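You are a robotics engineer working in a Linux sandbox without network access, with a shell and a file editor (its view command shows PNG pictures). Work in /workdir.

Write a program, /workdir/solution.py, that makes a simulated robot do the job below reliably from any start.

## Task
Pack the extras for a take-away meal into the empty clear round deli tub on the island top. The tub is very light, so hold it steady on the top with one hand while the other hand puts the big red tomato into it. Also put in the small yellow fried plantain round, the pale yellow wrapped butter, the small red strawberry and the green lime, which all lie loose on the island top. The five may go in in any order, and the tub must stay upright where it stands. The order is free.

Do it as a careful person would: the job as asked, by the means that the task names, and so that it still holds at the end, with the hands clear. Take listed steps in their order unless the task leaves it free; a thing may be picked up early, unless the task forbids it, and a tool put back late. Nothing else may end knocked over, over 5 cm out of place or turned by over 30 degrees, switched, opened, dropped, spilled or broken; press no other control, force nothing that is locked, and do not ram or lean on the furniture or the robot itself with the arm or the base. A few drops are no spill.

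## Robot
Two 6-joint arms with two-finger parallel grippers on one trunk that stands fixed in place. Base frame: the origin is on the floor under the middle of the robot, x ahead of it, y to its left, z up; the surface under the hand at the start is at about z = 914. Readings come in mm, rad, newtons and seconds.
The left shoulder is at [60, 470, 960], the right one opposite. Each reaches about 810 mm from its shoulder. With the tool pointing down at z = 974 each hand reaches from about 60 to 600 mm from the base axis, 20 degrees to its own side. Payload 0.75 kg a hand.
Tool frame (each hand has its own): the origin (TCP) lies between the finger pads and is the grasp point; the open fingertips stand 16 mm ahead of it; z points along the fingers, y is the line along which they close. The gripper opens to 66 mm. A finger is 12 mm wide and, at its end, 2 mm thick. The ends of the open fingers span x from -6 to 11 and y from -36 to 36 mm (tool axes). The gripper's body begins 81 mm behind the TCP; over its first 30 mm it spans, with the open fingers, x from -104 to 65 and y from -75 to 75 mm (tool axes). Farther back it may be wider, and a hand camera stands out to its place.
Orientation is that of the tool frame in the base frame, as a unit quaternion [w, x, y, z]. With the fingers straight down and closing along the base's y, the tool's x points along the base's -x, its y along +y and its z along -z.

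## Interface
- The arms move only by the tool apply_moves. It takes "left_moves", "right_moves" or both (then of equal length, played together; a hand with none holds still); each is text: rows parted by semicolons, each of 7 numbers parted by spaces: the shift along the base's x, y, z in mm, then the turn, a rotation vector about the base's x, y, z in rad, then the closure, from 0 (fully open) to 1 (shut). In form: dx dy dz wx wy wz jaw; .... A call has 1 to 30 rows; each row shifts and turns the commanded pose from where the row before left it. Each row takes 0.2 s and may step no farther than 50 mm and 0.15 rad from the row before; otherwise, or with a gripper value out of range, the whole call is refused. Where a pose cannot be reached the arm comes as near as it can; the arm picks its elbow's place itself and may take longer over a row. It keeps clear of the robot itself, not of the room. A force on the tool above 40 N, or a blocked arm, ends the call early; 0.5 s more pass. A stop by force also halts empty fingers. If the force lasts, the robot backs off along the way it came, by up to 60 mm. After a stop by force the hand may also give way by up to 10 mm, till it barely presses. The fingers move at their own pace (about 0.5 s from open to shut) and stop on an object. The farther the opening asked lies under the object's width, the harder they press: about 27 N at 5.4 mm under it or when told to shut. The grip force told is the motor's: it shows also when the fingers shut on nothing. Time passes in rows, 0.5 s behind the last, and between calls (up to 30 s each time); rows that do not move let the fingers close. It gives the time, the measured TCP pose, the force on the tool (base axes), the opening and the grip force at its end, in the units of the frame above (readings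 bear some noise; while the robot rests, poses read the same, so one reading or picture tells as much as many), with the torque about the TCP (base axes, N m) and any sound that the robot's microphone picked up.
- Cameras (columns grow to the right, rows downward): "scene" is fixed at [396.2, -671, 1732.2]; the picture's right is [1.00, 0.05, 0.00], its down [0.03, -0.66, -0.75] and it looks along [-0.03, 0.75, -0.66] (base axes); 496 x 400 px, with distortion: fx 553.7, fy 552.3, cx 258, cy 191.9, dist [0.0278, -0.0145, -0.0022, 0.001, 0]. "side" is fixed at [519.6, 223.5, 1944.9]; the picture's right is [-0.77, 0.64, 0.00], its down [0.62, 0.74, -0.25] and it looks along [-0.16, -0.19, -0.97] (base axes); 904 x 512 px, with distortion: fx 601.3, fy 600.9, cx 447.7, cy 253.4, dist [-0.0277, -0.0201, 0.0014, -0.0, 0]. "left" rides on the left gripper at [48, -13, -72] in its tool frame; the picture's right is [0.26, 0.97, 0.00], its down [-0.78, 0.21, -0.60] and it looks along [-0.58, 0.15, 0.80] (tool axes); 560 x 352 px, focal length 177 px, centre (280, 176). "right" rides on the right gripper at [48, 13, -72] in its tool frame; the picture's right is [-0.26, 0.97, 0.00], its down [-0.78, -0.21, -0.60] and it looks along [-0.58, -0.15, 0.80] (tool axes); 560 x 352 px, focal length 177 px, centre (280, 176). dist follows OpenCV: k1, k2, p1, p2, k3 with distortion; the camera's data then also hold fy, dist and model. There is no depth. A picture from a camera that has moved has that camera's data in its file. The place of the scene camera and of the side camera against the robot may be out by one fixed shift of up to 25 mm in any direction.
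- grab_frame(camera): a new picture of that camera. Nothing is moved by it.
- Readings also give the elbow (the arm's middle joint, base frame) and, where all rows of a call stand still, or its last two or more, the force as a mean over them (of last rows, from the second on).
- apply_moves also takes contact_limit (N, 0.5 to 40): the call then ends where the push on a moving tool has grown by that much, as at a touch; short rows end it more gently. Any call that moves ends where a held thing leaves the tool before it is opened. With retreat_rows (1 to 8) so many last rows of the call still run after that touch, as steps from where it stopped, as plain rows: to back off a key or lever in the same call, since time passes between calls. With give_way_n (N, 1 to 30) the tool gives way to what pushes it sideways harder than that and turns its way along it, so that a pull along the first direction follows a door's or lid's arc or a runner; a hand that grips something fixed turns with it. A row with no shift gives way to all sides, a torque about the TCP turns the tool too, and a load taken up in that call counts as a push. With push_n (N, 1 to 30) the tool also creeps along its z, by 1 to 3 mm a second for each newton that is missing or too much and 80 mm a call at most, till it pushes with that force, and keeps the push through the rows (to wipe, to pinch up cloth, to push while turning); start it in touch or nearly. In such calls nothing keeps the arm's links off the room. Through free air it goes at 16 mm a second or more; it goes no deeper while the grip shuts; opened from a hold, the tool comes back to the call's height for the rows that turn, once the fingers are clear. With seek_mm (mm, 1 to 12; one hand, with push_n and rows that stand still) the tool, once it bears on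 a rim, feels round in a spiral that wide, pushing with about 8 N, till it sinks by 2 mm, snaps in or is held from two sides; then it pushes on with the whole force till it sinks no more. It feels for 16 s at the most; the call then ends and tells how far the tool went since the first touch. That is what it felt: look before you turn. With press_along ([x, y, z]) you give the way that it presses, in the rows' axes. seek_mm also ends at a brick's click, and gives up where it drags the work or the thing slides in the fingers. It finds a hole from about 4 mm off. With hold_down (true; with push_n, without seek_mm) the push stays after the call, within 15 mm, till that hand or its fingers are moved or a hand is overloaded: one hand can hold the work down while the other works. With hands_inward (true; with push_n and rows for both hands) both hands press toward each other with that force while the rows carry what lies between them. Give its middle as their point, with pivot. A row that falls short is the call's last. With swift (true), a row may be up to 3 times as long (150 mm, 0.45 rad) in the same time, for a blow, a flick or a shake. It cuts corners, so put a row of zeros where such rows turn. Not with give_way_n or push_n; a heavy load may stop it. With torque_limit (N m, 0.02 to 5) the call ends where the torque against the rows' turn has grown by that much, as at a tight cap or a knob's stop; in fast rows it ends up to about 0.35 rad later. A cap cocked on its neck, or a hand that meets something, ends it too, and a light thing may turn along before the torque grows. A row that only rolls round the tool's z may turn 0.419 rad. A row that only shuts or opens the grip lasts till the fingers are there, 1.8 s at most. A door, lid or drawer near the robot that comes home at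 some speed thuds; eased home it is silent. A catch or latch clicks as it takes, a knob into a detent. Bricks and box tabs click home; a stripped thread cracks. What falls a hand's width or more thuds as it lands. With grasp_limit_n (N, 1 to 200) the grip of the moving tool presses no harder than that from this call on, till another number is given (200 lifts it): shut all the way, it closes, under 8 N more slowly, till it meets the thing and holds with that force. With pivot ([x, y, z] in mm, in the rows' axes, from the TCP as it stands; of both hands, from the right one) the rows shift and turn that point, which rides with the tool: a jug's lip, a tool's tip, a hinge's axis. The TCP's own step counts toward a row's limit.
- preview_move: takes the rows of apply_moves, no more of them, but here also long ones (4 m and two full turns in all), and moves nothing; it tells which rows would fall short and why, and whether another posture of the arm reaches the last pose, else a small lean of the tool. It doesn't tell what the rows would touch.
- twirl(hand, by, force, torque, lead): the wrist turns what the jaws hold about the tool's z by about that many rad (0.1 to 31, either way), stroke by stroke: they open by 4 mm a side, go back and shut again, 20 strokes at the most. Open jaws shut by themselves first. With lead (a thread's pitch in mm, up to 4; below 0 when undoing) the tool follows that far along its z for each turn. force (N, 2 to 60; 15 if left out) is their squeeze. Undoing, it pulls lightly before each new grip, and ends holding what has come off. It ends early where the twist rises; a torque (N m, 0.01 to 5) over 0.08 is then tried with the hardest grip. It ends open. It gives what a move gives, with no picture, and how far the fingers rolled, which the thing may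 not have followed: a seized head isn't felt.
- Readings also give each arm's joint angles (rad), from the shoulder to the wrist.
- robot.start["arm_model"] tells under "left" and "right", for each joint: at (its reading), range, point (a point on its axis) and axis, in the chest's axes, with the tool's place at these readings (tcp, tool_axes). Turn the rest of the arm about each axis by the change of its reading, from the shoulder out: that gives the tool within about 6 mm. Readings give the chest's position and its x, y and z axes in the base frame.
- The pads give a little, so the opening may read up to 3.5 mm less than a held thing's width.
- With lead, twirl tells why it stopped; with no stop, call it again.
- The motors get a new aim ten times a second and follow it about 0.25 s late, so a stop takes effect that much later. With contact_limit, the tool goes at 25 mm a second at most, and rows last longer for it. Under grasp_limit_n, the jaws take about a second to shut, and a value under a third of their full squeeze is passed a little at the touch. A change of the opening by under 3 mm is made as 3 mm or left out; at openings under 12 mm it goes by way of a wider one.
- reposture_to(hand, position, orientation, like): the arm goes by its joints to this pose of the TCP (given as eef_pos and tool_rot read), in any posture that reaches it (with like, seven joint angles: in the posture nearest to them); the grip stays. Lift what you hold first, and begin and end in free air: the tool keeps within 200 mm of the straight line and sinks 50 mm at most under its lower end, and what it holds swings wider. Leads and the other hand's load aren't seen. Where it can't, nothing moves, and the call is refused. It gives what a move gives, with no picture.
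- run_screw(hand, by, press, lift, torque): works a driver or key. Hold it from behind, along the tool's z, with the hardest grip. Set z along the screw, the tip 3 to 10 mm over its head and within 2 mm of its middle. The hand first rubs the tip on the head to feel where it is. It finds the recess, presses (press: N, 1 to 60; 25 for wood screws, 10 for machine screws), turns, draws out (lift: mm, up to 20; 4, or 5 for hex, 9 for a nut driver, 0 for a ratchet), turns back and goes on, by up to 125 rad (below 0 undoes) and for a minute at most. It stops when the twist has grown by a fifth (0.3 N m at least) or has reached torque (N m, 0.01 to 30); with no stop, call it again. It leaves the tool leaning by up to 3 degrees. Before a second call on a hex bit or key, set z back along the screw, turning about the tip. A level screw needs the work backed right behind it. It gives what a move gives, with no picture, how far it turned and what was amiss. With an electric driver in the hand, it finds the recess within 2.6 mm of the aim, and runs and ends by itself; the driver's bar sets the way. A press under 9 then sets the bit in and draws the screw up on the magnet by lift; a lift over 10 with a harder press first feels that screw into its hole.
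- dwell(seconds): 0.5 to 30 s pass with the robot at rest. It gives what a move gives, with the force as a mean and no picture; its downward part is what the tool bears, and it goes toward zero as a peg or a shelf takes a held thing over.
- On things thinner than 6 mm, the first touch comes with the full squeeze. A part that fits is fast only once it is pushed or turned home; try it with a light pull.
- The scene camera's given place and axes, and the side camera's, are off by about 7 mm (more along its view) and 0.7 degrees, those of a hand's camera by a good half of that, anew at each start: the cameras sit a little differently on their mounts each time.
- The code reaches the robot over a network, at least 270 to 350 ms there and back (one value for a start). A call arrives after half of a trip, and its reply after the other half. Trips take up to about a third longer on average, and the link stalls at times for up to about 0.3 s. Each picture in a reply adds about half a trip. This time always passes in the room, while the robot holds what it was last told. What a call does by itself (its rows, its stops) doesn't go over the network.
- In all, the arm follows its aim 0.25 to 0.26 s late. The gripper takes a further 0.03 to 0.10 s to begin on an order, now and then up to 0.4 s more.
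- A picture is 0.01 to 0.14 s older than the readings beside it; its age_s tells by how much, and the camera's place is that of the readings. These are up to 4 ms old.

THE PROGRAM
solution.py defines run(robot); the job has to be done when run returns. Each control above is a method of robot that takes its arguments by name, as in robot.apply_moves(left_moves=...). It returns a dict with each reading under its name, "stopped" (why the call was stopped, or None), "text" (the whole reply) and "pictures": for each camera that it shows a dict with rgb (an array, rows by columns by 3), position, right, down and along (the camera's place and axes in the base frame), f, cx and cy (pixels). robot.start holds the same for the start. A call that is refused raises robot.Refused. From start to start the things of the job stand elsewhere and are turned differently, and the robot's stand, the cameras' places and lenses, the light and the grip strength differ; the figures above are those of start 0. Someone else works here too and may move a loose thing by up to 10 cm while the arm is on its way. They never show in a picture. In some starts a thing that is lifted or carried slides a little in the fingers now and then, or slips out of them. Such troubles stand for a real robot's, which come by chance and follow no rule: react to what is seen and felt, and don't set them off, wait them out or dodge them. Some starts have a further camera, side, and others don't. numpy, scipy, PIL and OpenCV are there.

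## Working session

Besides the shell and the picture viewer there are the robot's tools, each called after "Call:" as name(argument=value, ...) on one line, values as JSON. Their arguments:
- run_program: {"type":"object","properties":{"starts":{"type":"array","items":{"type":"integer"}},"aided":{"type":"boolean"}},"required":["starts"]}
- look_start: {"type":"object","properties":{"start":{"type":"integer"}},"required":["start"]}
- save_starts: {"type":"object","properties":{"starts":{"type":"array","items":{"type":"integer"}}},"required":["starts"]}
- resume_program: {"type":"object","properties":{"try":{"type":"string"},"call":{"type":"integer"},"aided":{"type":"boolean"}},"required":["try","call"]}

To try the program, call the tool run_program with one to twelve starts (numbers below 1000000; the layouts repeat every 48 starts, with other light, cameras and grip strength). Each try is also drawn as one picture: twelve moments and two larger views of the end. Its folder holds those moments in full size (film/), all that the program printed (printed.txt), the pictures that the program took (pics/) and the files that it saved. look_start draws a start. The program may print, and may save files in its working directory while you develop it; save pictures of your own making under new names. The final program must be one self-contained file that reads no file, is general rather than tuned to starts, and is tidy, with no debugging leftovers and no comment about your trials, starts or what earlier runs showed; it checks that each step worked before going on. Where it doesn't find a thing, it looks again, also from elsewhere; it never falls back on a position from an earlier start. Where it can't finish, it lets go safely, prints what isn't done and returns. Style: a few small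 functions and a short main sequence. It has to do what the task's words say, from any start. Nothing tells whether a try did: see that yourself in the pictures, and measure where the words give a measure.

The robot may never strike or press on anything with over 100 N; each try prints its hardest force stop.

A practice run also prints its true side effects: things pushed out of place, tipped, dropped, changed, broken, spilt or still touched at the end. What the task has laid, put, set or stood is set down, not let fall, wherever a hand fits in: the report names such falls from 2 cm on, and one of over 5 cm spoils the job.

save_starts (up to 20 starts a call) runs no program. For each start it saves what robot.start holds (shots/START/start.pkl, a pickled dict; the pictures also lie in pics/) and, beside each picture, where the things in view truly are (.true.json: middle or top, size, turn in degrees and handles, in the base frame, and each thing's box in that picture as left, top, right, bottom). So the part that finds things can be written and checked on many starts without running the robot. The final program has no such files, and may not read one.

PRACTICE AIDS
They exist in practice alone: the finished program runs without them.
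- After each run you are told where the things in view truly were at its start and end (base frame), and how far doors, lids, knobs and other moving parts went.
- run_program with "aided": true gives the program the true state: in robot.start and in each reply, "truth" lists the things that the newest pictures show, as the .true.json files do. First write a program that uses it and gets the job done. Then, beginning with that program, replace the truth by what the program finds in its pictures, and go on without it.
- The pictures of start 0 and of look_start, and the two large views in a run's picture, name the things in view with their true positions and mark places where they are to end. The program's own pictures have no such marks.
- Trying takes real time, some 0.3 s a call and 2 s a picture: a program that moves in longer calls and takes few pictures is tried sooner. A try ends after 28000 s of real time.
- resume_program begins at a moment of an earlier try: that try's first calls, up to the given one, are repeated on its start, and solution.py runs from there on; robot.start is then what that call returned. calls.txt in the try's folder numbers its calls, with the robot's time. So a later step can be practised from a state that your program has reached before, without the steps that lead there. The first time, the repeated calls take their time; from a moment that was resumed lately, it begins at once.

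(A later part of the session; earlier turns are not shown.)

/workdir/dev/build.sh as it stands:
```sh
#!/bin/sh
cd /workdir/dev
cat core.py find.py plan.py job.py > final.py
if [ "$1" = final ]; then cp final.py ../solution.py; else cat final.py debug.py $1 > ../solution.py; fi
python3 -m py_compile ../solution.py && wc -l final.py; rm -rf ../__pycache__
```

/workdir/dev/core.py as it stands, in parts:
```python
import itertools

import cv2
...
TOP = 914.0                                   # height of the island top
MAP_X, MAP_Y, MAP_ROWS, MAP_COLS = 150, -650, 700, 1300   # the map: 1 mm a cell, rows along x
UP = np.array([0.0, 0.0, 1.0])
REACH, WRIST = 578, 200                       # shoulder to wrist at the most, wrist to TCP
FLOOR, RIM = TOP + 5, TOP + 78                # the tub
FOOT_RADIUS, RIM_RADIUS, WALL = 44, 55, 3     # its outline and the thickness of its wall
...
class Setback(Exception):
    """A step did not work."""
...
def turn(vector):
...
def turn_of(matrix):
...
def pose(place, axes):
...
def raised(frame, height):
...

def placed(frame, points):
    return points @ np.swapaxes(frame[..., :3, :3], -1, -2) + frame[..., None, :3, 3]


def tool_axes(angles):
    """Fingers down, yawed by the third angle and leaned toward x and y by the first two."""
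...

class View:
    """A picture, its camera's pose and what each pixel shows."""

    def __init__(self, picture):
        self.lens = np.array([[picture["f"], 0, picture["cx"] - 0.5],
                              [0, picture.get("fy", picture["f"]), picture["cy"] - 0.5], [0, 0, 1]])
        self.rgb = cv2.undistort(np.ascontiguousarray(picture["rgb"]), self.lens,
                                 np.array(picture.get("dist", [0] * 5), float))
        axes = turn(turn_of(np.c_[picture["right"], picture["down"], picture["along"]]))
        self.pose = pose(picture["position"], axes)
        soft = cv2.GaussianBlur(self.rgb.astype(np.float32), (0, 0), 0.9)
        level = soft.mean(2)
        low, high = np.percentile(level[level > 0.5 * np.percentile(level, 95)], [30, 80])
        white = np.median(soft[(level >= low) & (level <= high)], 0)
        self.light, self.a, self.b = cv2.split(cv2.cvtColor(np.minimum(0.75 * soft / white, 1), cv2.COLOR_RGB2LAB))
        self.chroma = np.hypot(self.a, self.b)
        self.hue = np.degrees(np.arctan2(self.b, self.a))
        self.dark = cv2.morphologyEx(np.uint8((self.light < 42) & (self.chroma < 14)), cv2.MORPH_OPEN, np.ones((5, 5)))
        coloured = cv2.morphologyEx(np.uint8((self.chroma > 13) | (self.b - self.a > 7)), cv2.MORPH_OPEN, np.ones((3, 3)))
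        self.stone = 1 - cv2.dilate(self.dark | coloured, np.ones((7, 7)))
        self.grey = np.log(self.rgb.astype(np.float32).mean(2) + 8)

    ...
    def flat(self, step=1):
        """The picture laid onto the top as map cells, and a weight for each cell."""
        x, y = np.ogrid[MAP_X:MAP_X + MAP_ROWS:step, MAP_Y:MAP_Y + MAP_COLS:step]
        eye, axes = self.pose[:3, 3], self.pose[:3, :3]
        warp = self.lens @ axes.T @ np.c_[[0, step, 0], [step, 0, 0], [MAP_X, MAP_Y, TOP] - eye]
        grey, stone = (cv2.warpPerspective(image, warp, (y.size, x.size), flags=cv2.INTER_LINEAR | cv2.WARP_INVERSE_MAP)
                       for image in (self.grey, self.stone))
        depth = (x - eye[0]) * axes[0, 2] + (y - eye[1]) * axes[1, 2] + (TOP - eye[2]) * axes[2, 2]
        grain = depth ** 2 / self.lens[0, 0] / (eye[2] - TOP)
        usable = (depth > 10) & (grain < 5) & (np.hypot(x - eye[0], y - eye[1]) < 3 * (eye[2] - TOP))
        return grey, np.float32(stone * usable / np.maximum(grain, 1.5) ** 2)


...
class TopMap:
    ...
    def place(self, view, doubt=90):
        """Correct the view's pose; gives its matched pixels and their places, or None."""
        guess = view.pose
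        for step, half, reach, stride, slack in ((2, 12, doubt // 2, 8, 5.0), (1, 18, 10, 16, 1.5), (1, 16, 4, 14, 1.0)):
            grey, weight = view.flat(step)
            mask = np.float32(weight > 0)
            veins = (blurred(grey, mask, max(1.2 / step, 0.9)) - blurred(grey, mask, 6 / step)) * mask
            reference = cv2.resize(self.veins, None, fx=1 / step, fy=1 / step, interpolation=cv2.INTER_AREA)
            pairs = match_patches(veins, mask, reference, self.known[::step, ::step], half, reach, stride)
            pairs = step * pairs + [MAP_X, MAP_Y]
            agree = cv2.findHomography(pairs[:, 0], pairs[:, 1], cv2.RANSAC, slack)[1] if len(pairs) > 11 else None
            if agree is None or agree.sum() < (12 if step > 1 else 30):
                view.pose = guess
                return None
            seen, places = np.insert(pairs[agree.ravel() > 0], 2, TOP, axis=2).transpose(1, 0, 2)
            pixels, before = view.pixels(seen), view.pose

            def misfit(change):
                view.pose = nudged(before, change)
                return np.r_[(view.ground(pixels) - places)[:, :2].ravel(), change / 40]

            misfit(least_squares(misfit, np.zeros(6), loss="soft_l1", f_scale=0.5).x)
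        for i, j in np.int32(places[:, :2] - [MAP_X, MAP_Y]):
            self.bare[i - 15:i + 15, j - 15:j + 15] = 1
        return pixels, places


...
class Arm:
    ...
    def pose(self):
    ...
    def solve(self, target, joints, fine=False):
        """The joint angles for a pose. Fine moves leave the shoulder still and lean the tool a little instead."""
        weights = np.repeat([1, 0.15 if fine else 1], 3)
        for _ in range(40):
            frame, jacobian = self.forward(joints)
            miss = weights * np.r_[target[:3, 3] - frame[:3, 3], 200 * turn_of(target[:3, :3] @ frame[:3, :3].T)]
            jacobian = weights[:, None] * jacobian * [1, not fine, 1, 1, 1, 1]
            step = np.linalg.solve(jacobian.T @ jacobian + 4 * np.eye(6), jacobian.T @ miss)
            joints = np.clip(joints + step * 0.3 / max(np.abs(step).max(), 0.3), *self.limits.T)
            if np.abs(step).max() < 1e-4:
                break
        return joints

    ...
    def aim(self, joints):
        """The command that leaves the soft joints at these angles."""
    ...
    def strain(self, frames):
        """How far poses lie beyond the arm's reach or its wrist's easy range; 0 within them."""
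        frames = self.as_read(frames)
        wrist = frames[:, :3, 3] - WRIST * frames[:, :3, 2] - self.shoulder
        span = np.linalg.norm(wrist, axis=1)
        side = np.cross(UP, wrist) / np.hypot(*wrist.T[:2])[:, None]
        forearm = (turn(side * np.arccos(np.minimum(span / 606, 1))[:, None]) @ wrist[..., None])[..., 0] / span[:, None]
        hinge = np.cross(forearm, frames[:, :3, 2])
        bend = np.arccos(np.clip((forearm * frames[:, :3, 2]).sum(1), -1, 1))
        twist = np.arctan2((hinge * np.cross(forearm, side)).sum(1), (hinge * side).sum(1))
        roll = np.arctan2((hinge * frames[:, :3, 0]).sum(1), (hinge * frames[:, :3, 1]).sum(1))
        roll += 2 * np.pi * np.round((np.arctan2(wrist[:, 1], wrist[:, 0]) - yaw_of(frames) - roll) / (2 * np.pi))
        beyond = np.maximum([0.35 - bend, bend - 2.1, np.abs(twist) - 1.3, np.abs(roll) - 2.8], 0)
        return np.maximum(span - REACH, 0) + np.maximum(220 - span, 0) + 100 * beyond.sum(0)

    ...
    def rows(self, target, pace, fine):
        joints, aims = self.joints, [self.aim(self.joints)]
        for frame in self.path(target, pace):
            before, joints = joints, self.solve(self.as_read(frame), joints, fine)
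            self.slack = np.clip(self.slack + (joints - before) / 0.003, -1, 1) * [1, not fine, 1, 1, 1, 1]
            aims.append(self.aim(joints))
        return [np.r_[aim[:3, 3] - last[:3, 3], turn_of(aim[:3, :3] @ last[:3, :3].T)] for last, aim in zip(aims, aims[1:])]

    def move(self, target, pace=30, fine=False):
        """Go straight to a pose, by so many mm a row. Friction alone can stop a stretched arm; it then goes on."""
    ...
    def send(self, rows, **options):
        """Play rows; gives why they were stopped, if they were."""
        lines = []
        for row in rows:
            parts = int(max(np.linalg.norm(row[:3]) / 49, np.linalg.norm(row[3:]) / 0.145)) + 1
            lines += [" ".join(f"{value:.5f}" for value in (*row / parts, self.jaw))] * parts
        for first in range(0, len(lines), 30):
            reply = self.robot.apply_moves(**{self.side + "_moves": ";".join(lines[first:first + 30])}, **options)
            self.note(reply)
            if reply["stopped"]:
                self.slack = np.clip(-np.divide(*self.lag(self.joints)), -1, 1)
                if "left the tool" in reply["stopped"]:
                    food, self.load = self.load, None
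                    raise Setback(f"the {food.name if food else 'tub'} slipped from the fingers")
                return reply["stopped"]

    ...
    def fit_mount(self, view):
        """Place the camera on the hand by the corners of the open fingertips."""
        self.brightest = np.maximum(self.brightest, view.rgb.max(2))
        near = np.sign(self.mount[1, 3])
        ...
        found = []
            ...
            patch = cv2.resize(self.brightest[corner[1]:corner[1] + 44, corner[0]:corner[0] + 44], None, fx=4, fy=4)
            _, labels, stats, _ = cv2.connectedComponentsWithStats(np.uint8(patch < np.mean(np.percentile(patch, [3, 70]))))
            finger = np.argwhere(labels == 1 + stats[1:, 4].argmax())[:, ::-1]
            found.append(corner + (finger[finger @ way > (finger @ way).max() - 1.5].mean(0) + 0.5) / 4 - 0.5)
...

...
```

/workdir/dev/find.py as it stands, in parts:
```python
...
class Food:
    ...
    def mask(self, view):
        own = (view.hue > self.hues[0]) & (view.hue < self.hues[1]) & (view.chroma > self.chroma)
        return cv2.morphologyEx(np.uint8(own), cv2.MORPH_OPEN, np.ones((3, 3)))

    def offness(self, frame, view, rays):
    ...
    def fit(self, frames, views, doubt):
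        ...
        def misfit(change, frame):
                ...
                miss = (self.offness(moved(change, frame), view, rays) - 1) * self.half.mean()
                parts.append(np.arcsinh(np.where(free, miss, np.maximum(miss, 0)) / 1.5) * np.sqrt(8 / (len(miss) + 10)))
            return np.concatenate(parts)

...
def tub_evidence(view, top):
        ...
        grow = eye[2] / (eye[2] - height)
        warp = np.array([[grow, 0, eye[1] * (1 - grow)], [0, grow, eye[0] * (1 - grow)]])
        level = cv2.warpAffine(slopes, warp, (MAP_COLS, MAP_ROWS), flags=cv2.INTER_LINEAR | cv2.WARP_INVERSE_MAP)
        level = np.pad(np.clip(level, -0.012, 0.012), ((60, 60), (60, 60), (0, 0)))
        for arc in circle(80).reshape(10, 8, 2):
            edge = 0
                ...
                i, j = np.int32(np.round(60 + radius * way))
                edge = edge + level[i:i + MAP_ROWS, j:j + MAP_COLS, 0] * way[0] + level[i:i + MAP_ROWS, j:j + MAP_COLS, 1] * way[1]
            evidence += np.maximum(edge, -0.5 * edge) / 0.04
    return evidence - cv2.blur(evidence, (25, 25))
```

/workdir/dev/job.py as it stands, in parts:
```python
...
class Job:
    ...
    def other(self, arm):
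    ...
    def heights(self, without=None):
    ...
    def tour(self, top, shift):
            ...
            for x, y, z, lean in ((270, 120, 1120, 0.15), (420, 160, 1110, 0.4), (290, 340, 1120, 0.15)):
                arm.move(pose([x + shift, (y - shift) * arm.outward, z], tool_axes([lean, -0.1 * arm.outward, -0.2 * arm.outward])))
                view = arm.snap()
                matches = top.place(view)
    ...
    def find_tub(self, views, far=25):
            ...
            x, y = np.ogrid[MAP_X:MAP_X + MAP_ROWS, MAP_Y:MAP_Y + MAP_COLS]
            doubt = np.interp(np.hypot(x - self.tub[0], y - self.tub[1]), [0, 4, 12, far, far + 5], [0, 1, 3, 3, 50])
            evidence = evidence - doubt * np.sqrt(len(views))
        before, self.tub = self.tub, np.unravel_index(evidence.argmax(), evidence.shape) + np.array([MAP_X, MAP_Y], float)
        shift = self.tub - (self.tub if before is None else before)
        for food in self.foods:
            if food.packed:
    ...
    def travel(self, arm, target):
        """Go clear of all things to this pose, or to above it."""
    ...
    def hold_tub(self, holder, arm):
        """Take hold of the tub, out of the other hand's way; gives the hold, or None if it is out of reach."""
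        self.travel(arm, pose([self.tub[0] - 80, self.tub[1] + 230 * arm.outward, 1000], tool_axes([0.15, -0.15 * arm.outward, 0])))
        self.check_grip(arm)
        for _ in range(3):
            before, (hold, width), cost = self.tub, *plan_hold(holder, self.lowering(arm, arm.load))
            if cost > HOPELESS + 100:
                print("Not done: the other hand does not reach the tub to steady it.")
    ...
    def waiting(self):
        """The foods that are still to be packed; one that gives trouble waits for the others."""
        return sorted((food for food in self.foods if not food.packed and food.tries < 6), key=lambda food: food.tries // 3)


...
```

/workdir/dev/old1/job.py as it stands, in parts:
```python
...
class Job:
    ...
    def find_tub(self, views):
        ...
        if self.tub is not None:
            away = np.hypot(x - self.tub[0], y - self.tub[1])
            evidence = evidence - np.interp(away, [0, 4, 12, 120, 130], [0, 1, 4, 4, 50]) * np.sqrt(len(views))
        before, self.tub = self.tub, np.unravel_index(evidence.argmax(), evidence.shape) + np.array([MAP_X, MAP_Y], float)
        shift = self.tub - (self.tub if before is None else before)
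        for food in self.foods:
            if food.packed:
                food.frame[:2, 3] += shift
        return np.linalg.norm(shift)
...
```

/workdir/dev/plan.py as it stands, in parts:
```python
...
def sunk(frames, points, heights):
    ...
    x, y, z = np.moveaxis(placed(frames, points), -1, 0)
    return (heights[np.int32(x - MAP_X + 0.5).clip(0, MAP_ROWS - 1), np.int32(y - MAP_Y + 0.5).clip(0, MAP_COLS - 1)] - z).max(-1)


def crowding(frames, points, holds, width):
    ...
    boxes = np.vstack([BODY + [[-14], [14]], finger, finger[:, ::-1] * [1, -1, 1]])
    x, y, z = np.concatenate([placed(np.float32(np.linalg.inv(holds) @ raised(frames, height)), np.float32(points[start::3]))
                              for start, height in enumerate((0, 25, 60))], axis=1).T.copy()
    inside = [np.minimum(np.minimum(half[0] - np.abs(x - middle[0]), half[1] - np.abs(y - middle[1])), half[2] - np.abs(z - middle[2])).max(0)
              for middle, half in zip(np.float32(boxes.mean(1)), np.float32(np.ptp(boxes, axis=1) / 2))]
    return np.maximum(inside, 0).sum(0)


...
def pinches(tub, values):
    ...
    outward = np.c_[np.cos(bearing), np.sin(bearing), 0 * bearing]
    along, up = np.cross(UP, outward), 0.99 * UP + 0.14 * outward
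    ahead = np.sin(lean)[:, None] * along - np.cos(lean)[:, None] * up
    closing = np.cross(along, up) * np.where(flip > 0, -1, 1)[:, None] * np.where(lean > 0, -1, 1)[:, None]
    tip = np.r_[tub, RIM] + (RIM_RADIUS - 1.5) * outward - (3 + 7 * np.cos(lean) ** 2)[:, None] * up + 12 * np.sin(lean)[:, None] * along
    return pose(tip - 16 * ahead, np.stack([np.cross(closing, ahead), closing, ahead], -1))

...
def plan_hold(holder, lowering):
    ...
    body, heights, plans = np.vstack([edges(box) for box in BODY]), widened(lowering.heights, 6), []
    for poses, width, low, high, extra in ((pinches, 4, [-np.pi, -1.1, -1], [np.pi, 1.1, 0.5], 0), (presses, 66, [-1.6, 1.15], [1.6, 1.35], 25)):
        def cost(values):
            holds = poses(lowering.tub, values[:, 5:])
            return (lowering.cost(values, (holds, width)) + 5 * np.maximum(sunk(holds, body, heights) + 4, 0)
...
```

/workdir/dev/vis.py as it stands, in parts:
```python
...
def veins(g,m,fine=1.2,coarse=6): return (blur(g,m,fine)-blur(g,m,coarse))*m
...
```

```bash
cd /workdir/dev; python3 - <<'E'
def edit(name, *pairs):
    s = open(name).read()
    for a, b in pairs:
        assert s.count(a) == 1, (name, a)
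        s = s.replace(a, b)
    open(name, 'w').write(s)

edit('core.py',
('import itertools\n', '''"""Pack a strawberry, a tomato, butter, a lime and a plantain round into a clear deli tub.

The arms' readings are too rough for the narrow tub, so the veins of the stone top serve as a map: each
picture of a hand's camera is placed on it, and that tells where the hand truly is. The foods are found by
colour and size, the tub by the rings that it draws over the veins. The five only just fit, so each is lowered
to the lowest free place by the wall. After any setback the hands are freed and the top is surveyed anew.
Lengths are in mm and angles in rad, in the base frame; a frame or pose is a 4 x 4 matrix.
"""
import itertools

'''.rstrip('\n') + '\n'),
('''        self.dark = cv2.morphologyEx(np.uint8((self.light < 42) & (self.chroma < 14)), cv2.MORPH_OPEN, np.ones((5, 5)))
        coloured = cv2.morphologyEx(np.uint8((self.chroma > 13) | (self.b - self.a > 7)), cv2.MORPH_OPEN, np.ones((3, 3)))
''', '''        self.dark = despeckled((light < 42) & (self.chroma < 14), 5)
        coloured = despeckled((self.chroma > 13) | (b - a > 7), 3)
'''),
('''        self.light, self.a, self.b = cv2.split(cv2.cvtColor(np.minimum(0.75 * soft / white, 1), cv2.COLOR_RGB2LAB))
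        self.chroma = np.hypot(self.a, self.b)
        self.hue = np.degrees(np.arctan2(self.b, self.a))
''', '''        light, a, b = cv2.split(cv2.cvtColor(np.minimum(0.75 * soft / white, 1), cv2.COLOR_RGB2LAB))
        self.chroma, self.hue = np.hypot(a, b), np.degrees(np.arctan2(b, a))
'''),
('''class View:
''', '''def despeckled(mask, size):
    return cv2.morphologyEx(np.uint8(mask), cv2.MORPH_OPEN, np.ones((size, size)))


def warped(image, warp, shape):
    return cv2.warpPerspective(image, warp, shape[::-1], flags=cv2.INTER_LINEAR | cv2.WARP_INVERSE_MAP)


class View:
'''),
('''        grey, stone = (cv2.warpPerspective(image, warp, (y.size, x.size), flags=cv2.INTER_LINEAR | cv2.WARP_INVERSE_MAP)
                       for image in (self.grey, self.stone))
''', '''        grey, stone = (warped(image, warp, (x.size, y.size)) for image in (self.grey, self.stone))
'''),
('''        for step, half, reach, stride, slack in ((2, 12, doubt // 2, 8, 5.0), (1, 18, 10, 16, 1.5), (1, 16, 4, 14, 1.0)):
''', '''        for step, half, reach, stride, slack in ((2, 12, doubt // 2, 8, 5), (1, 18, 10, 16, 1.5), (1, 16, 4, 14, 1)):
'''),
('''        forearm = (turn(side * np.arccos(np.minimum(span / 606, 1))[:, None]) @ wrist[..., None])[..., 0] / span[:, None]
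''', '''        stoop = turn(side * np.arccos(np.minimum(span / STRETCHED, 1))[:, None])
        forearm = np.einsum("nij,nj->ni", stoop, wrist) / span[:, None]
'''),
('''REACH, WRIST = 578, 200                       # shoulder to wrist at the most, wrist to TCP
''', '''STRETCHED, REACH = 606, 578                   # shoulder to wrist with the arm straight, and as far as is used
WRIST = 200                                   # wrist to TCP
'''),
('''        return [np.r_[aim[:3, 3] - last[:3, 3], turn_of(aim[:3, :3] @ last[:3, :3].T)] for last, aim in zip(aims, aims[1:])]
''', '''        return [step_between(last, aim) for last, aim in zip(aims, aims[1:])]
'''),
('''            miss = weights * np.r_[target[:3, 3] - frame[:3, 3], 200 * turn_of(target[:3, :3] @ frame[:3, :3].T)]
''', '''            miss = weights * np.repeat([1, 200], 3) * step_between(frame, target)
'''),
('''def placed(frame, points):
''', '''def step_between(frame, other):
    return np.r_[other[:3, 3] - frame[:3, 3], turn_of(other[:3, :3] @ frame[:3, :3].T)]


def placed(frame, points):
'''),
('''            _, labels, stats, _ = cv2.connectedComponentsWithStats(np.uint8(patch < np.mean(np.percentile(patch, [3, 70]))))
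''', '''            dark = np.uint8(patch < np.mean(np.percentile(patch, [3, 70])))
            _, labels, stats, _ = cv2.connectedComponentsWithStats(dark)
'''),
('''            reply = self.robot.apply_moves(**{self.side + "_moves": ";".join(lines[first:first + 30])}, **options)
''', '''            try:
                reply = self.robot.apply_moves(**{self.side + "_moves": ";".join(lines[first:first + 30])}, **options)
            except self.robot.Refused as refusal:
                raise Setback(refusal) from None
'''),
('''MAP_X, MAP_Y, MAP_ROWS, MAP_COLS = 150, -650, 700, 1300   # the map: 1 mm a cell, rows along x
''', '''MAP_X, MAP_Y = 150, -650                      # first cell of the map, which has 1 mm a cell and its rows along x
MAP_ROWS, MAP_COLS = 700, 1300
'''),
)

edit('find.py',
('''        own = (view.hue > self.hues[0]) & (view.hue < self.hues[1]) & (view.chroma > self.chroma)
        return cv2.morphologyEx(np.uint8(own), cv2.MORPH_OPEN, np.ones((3, 3)))
''', '''        return despeckled((view.hue > self.hues[0]) & (view.hue < self.hues[1]) & (view.chroma > self.chroma), 3)
'''),
('''                parts.append(np.arcsinh(np.where(free, miss, np.maximum(miss, 0)) / 1.5) * np.sqrt(8 / (len(miss) + 10)))
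''', '''                miss = np.where(free, miss, np.maximum(miss, 0))
                parts.append(np.arcsinh(miss / 1.5) * np.sqrt(8 / (len(miss) + 10)))
'''),
('''        warp = np.array([[grow, 0, eye[1] * (1 - grow)], [0, grow, eye[0] * (1 - grow)]])
        level = cv2.warpAffine(slopes, warp, (MAP_COLS, MAP_ROWS), flags=cv2.INTER_LINEAR | cv2.WARP_INVERSE_MAP)
        level = np.pad(np.clip(level, -0.012, 0.012), ((60, 60), (60, 60), (0, 0)))
''', '''        warp = np.array([[grow, 0, eye[1] * (1 - grow)], [0, grow, eye[0] * (1 - grow)], [0, 0, 1]])
        level = np.pad(np.clip(warped(slopes, warp, evidence.shape), -0.012, 0.012), ((60, 60), (60, 60), (0, 0)))
'''),
('''                edge = edge + level[i:i + MAP_ROWS, j:j + MAP_COLS, 0] * way[0] + level[i:i + MAP_ROWS, j:j + MAP_COLS, 1] * way[1]
''', '''                slope = level[i:i + MAP_ROWS, j:j + MAP_COLS]
                edge = edge + slope[..., 0] * way[0] + slope[..., 1] * way[1]
'''),
)

edit('plan.py',
('''    return (heights[np.int32(x - MAP_X + 0.5).clip(0, MAP_ROWS - 1), np.int32(y - MAP_Y + 0.5).clip(0, MAP_COLS - 1)] - z).max(-1)
''', '''    cells = np.int32(x - MAP_X + 0.5).clip(0, MAP_ROWS - 1), np.int32(y - MAP_Y + 0.5).clip(0, MAP_COLS - 1)
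    return (heights[cells] - z).max(-1)
'''),
('''    x, y, z = np.concatenate([placed(np.float32(np.linalg.inv(holds) @ raised(frames, height)), np.float32(points[start::3]))
                              for start, height in enumerate((0, 25, 60))], axis=1).T.copy()
    inside = [np.minimum(np.minimum(half[0] - np.abs(x - middle[0]), half[1] - np.abs(y - middle[1])), half[2] - np.abs(z - middle[2])).max(0)
              for middle, half in zip(np.float32(boxes.mean(1)), np.float32(np.ptp(boxes, axis=1) / 2))]
    return np.maximum(inside, 0).sum(0)
''', '''    stages = [placed(np.float32(np.linalg.inv(holds) @ raised(frames, height)), np.float32(points[start::3]))
              for start, height in enumerate((0, 25, 60))]
    seen = np.concatenate(stages, axis=1).T.copy()
    return sum(np.minimum(seen - low, high - seen).min(0).max(0).clip(0)
               for low, high in np.float32(boxes)[..., None, None])
'''),
('''    along, up = np.cross(UP, outward), 0.99 * UP + 0.14 * outward
''', '''    along, up = np.cross(UP, outward), 0.996 * UP + 0.09 * outward
'''),
('''    tip = np.r_[tub, RIM] + (RIM_RADIUS - 1.5) * outward - (3 + 7 * np.cos(lean) ** 2)[:, None] * up + 12 * np.sin(lean)[:, None] * along
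''', '''    depth, lead = 3 + 7 * np.cos(lean) ** 2, 12 * np.sin(lean)
    tip = np.r_[tub, RIM] + (RIM_RADIUS - 1.5) * outward - depth[:, None] * up + lead[:, None] * along
'''),
('''    for poses, width, low, high, extra in ((pinches, 4, [-np.pi, -1.1, -1], [np.pi, 1.1, 0.5], 0), (presses, 66, [-1.6, 1.15], [1.6, 1.35], 25)):
''', '''    for poses, width, low, high, extra in ((pinches, 4, [-np.pi, -1.1, -1], [np.pi, 1.1, 0.5], 0),
                                           (presses, 66, [-1.6, 1.15], [1.6, 1.35], 25)):
'''),
)

edit('job.py',
('''                arm.move(pose([x + shift, (y - shift) * arm.outward, z], tool_axes([lean, -0.1 * arm.outward, -0.2 * arm.outward])))
''', '''                axes = tool_axes([lean, -0.1 * arm.outward, -0.2 * arm.outward])
                arm.move(pose([x + shift, (y - shift) * arm.outward, z], axes))
'''),
('''            doubt = np.interp(np.hypot(x - self.tub[0], y - self.tub[1]), [0, 4, 12, far, far + 5], [0, 1, 3, 3, 50])
            evidence = evidence - doubt * np.sqrt(len(views))
        before, self.tub = self.tub, np.unravel_index(evidence.argmax(), evidence.shape) + np.array([MAP_X, MAP_Y], float)
        shift = self.tub - (self.tub if before is None else before)
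''', '''            away = np.hypot(x - self.tub[0], y - self.tub[1])
            if evidence[away < 115].max() > evidence[away < far].max() + 2.5:
                raise Setback("the tub is not where it was")
            evidence = evidence - np.interp(away, [0, 4, 12, far, far + 5], [0, 1, 3, 3, 50]) * np.sqrt(len(views))
        found = np.unravel_index(evidence.argmax(), evidence.shape) + np.array([MAP_X, MAP_Y], float)
        shift, self.tub = found - (found if self.tub is None else self.tub), found
'''),
('''        self.travel(arm, pose([self.tub[0] - 80, self.tub[1] + 230 * arm.outward, 1000], tool_axes([0.15, -0.15 * arm.outward, 0])))
''', '''        aside = np.r_[self.tub + [-80, 230 * arm.outward], 1000]
        self.travel(arm, pose(aside, tool_axes([0.15, -0.15 * arm.outward, 0])))
'''),
('''        return sorted((food for food in self.foods if not food.packed and food.tries < 6), key=lambda food: food.tries // 3)
''', '''        foods = [food for food in self.foods if not food.packed and food.tries < 6]
        return sorted(foods, key=lambda food: food.tries // 3)
'''),
)
E
./build.sh; awk 'length>120{print FILENAME":"FNR": "length}' core.py find.py plan.py job.py; head -24 core.py; grep -n "\.light\|view\.a\b\|view\.b\b" core.py find.py plan.py job.py; cat q7.py; cat p1.py | head -20
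```

```text
1082 final.py
"""Pack a strawberry, a tomato, butter, a lime and a plantain round into a clear deli tub.

The arms' readings are too rough for the narrow tub, so the veins of the stone top serve as a map: each
picture of a hand's camera is placed on it, and that tells where the hand truly is. The foods are found by
colour and size, the tub by the rings that it draws over the veins. The five only just fit, so each is lowered
to the lowest free place by the wall. After any setback the hands are freed and the top is surveyed anew.
Lengths are in mm and angles in rad, in the base frame; a frame or pose is a 4 x 4 matrix.
"""
import itertools

import cv2
import numpy as np
from scipy.optimize import least_squares
from scipy.spatial.transform import Rotation

TOP = 914.0                                   # height of the island top
MAP_X, MAP_Y = 150, -650                      # first cell of the map, which has 1 mm a cell and its rows along x
MAP_ROWS, MAP_COLS = 700, 1300
UP = np.array([0.0, 0.0, 1.0])
STRETCHED, REACH = 606, 578                   # shoulder to wrist with the arm straight, and as far as is used
WRIST = 200                                   # wrist to TCP
FLOOR, RIM = TOP + 5, TOP + 78                # the tub
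FOOT_RADIUS, RIM_RADIUS, WALL = 44, 55, 3     # its outline and the thickness of its wall
ON_TOP = np.array([15, 15, 1, 0.1, 0.1, 3])   # doubt in the place (mm) and turn (rad) of a food
exec(open('p1.py').read().split("if __name__")[0])
cv2.setNumThreads(1)
for s in range(48):
    arms,foods,tub=setup(s); f=foods[1]; b=foods[0]
    near_=min(arms,key=lambda a:np.linalg.norm(tub-a.shoulder[:2]))
    g=lambda f:pose(f.in_hand,tool_axes([0,0,np.pi/2]))
    H=relief(tub,foods[1:]); t,gap,c=Lowering(near_,b,g(b),tub,H).best(); F=t@g(b); off=F[:2,3]-tub; b.frame=pose([*(tub+off/np.linalg.norm(off)*28),TOP+17],np.eye(3))
    H=relief(tub,[b]+foods[2:]); arm=min(arms,key=lambda a:Lowering(a,f,g(f),tub,H).best()[2]); other=arms[arm is arms[0]]
    low=Lowering(arm,f,g(f),tub,H); hold,c=plan_hold(other,low); tool,gap,c2=low.best(hold); T=(tool@g(f))[:3,3]-[*tub,TOP]
    print(s,[int(np.linalg.norm(tub-a.shoulder[:2])) for a in arms],arm.side[0],'S z %.0f'%(F[2,3]-TOP),'w',hold[1],'cost %.0f %.0f'%(c,c2),'T r%.0f z%.0f gap %.0f ang %.0f'%(np.hypot(*T[:2]),T[2],gap,abs(np.degrees(np.angle(complex(*T[:2])/complex(*off))))),'strain %.0f'%other.strain(hold[0][None])[0],flush=True)
exec(open('core.py').read()+open('find.py').read()+open('plan.py').read())
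from common import load
import sys,time
np.set_printoptions(precision=2,suppress=True,linewidth=200)
class R: pass
def setup(s):
    st,tr=load(s); r=R(); r.start=st
    arms=[Arm(r,'left'),Arm(r,'right')]
    foods=menu()
    import json,glob
    T={}
    for fn in glob.glob(f'/workdir/shots/{s}/pics/*.true.json'):
        for t in json.load(open(fn))['things']: T[t['name']]=t
    for f in foods:
        t=[t for n,t in T.items() if f.name in n][0]
        f.frame=pose([*t['centre'][:2],TOP+f.half[2]],turn(np.radians(t['yaw']+90)*UP))
    return arms,foods,np.array(T['empty deli tub']['centre'][:2])
if __name__=='__main__':
  for s in map(int,sys.argv[1:]):
    arms,foods,tub=setup(s)
```

```bash
cd /workdir/dev; (python3 q9.py > /tmp/q9.txt 2>&1 &) ; timeout 560 python3 q7.py > /tmp/q7.txt 2>&1; cat /tmp/q9.txt; awk '{printf "%s:%s/%s/%s ", $1,$4,$9,$11}' /tmp/q7.txt; tail -2 /tmp/q7.txt
```

```text
0:l/66/109 1:r/4/59 2:l/4/60 3:l/4/63 4:l/4/58 5:l/4/62 6:r/4/68 7:r/4/64 8:l/4/63 9:l/4/62 10:l/4/63 11:r/4/61 12:l/4/63 13:r/4/63 14:l/4/62 15:l/4/55 16:l/4/61 17:l/66/74 18:l/4/56 19:l/4/61 20:l/4/68 21:l/66/74 22:l/4/57 23:l/4/64 24:l/4/61 25:l/4/58 26:l/4/65 27:l/66/539 28:l/4/64 29:l/4/65 30:l/4/61 31:l/4/62 32:l/4/63 33:l/4/65 34:l/4/66 35:r/4/58 36:l/4/61 37:l/4/61 38:r/4/58 39:l/4/58 40:l/4/62 41:l/4/63 42:l/4/60 43:l/4/61 44:l/4/56 45:l/4/67 46:l/4/61 47:l/4/61 46 [580, 689] l S z 33 w 4 cost 61 58 T r16 z71 gap 34 ang 116 strain 0
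47 [589, 648] l S z 36 w 4 cost 61 58 T r17 z71 gap 34 ang 113 strain 0
```

```bash
cd /workdir/dev; cat /tmp/q9.txt; sed -e 's/for s in range(48):/for s,d in [(0,k) for k in (-6,-3,0,3,6,10,15,20,30)]:/' -e 's/arms,foods,tub=setup(s);/arms,foods,tub=setup(s); tub=tub+d*np.array([.6,.8]);/' -e "s/'strain %.0f'%other.strain(hold\[0\]\[None\])\[0\]/'strain %.0f'%other.strain(hold[0][None])[0],np.degrees(tool_angles(hold[0][:3,:3])).round(),np.degrees(tool_angles(tool[:3,:3])).round()/" q7.py > /tmp/q7b.py; python3 /tmp/q7b.py
```

```text
strawberry still [-3.6 -3.4 -3.3 -3.3 -2.7 -1.9 -1.8 -0.7] moved [2.5 3.9 5.3 7.2 8.9]
tomato still [-3.  -3.  -2.5 -2.5 -2.3 -2.2 -0.5  0.3] moved [3.  3.6 4.6 5.4 6.6]
butter still [-3.6 -3.5 -2.9 -2.9 -2.1 -1.9 -0.8  0.5] moved [1.8 2.7 5.2 6.9 9.2]
lime still [-1.5 -1.2 -1.1 -1.  -1.  -0.4 -0.2  2.5] moved [1.4 2.3 3.8 5.3 7. ]
plantain still [-1.5 -1.3 -0.6  0.3  0.4  0.6  0.7  1.1] moved [2.  2.3 3.4 4.7 6.7]Traceback (most recent call last):
  File "/tmp/q7b.py", line 1, in <module>
    exec(open('p1.py').read().split("if __name__")[0])
    ~~~~^^^^^^^^^^^^^^^^^^^^^^^^^^^^^^^^^^^^^^^^^^^^^^
  File "<string>", line 2, in <module>
ModuleNotFoundError: No module named 'common'
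```

```bash
cd /workdir/dev; cp /tmp/q7b.py q7b.py; python3 q7b.py
```

```text
0 [556, 787] l S z 33 w 66 cost 89 56 T r16 z70 gap 35 ang 119 strain 0 [33. 57. 60.] [  3. -15.  93.]
0 [556, 790] l S z 34 w 66 cost 101 54 T r16 z63 gap 23 ang 102 strain 2 [36. 55. 57.] [  2. -17.  20.]
0 [556, 793] l S z 35 w 66 cost 109 54 T r16 z64 gap 28 ang 112 strain 2 [31. 63. 64.] [  1. -18.  54.]
0 [557, 796] l S z 32 w 66 cost 111 54 T r16 z62 gap 22 ang 99 strain 4 [32. 62. 63.] [  2. -17.  42.]
0 [557, 799] l S z 33 w 66 cost 118 55 T r16 z61 gap 21 ang 97 strain 7 [33. 61. 62.] [   0.  -20. -150.]
0 [557, 803] l S z 32 w 66 cost 131 55 T r15 z61 gap 25 ang 114 strain 10 [37. 57. 57.] [   1.  -19. -155.]
0 [558, 808] l S z 32 w 66 cost 149 52 T r15 z60 gap 26 ang 120 strain 14 [38. 57. 56.] [  4. -15.  35.]
0 [558, 813] l S z 32 w 66 cost 157 52 T r15 z61 gap 26 ang 116 strain 16 [34. 63. 61.] [  5. -15.  39.]
0 [559, 823] l S z 32 w 66 cost 190 53 T r16 z66 gap 34 ang 159 strain 21 [54. 52. 44.] [  4. -11.  -9.]
```

```bash
cd /workdir/dev; sed -i 's/if cost > HOPELESS + 100:/if cost > HOPELESS + 150:/' job.py; ./build.sh
```

```text
1082 final.py
```

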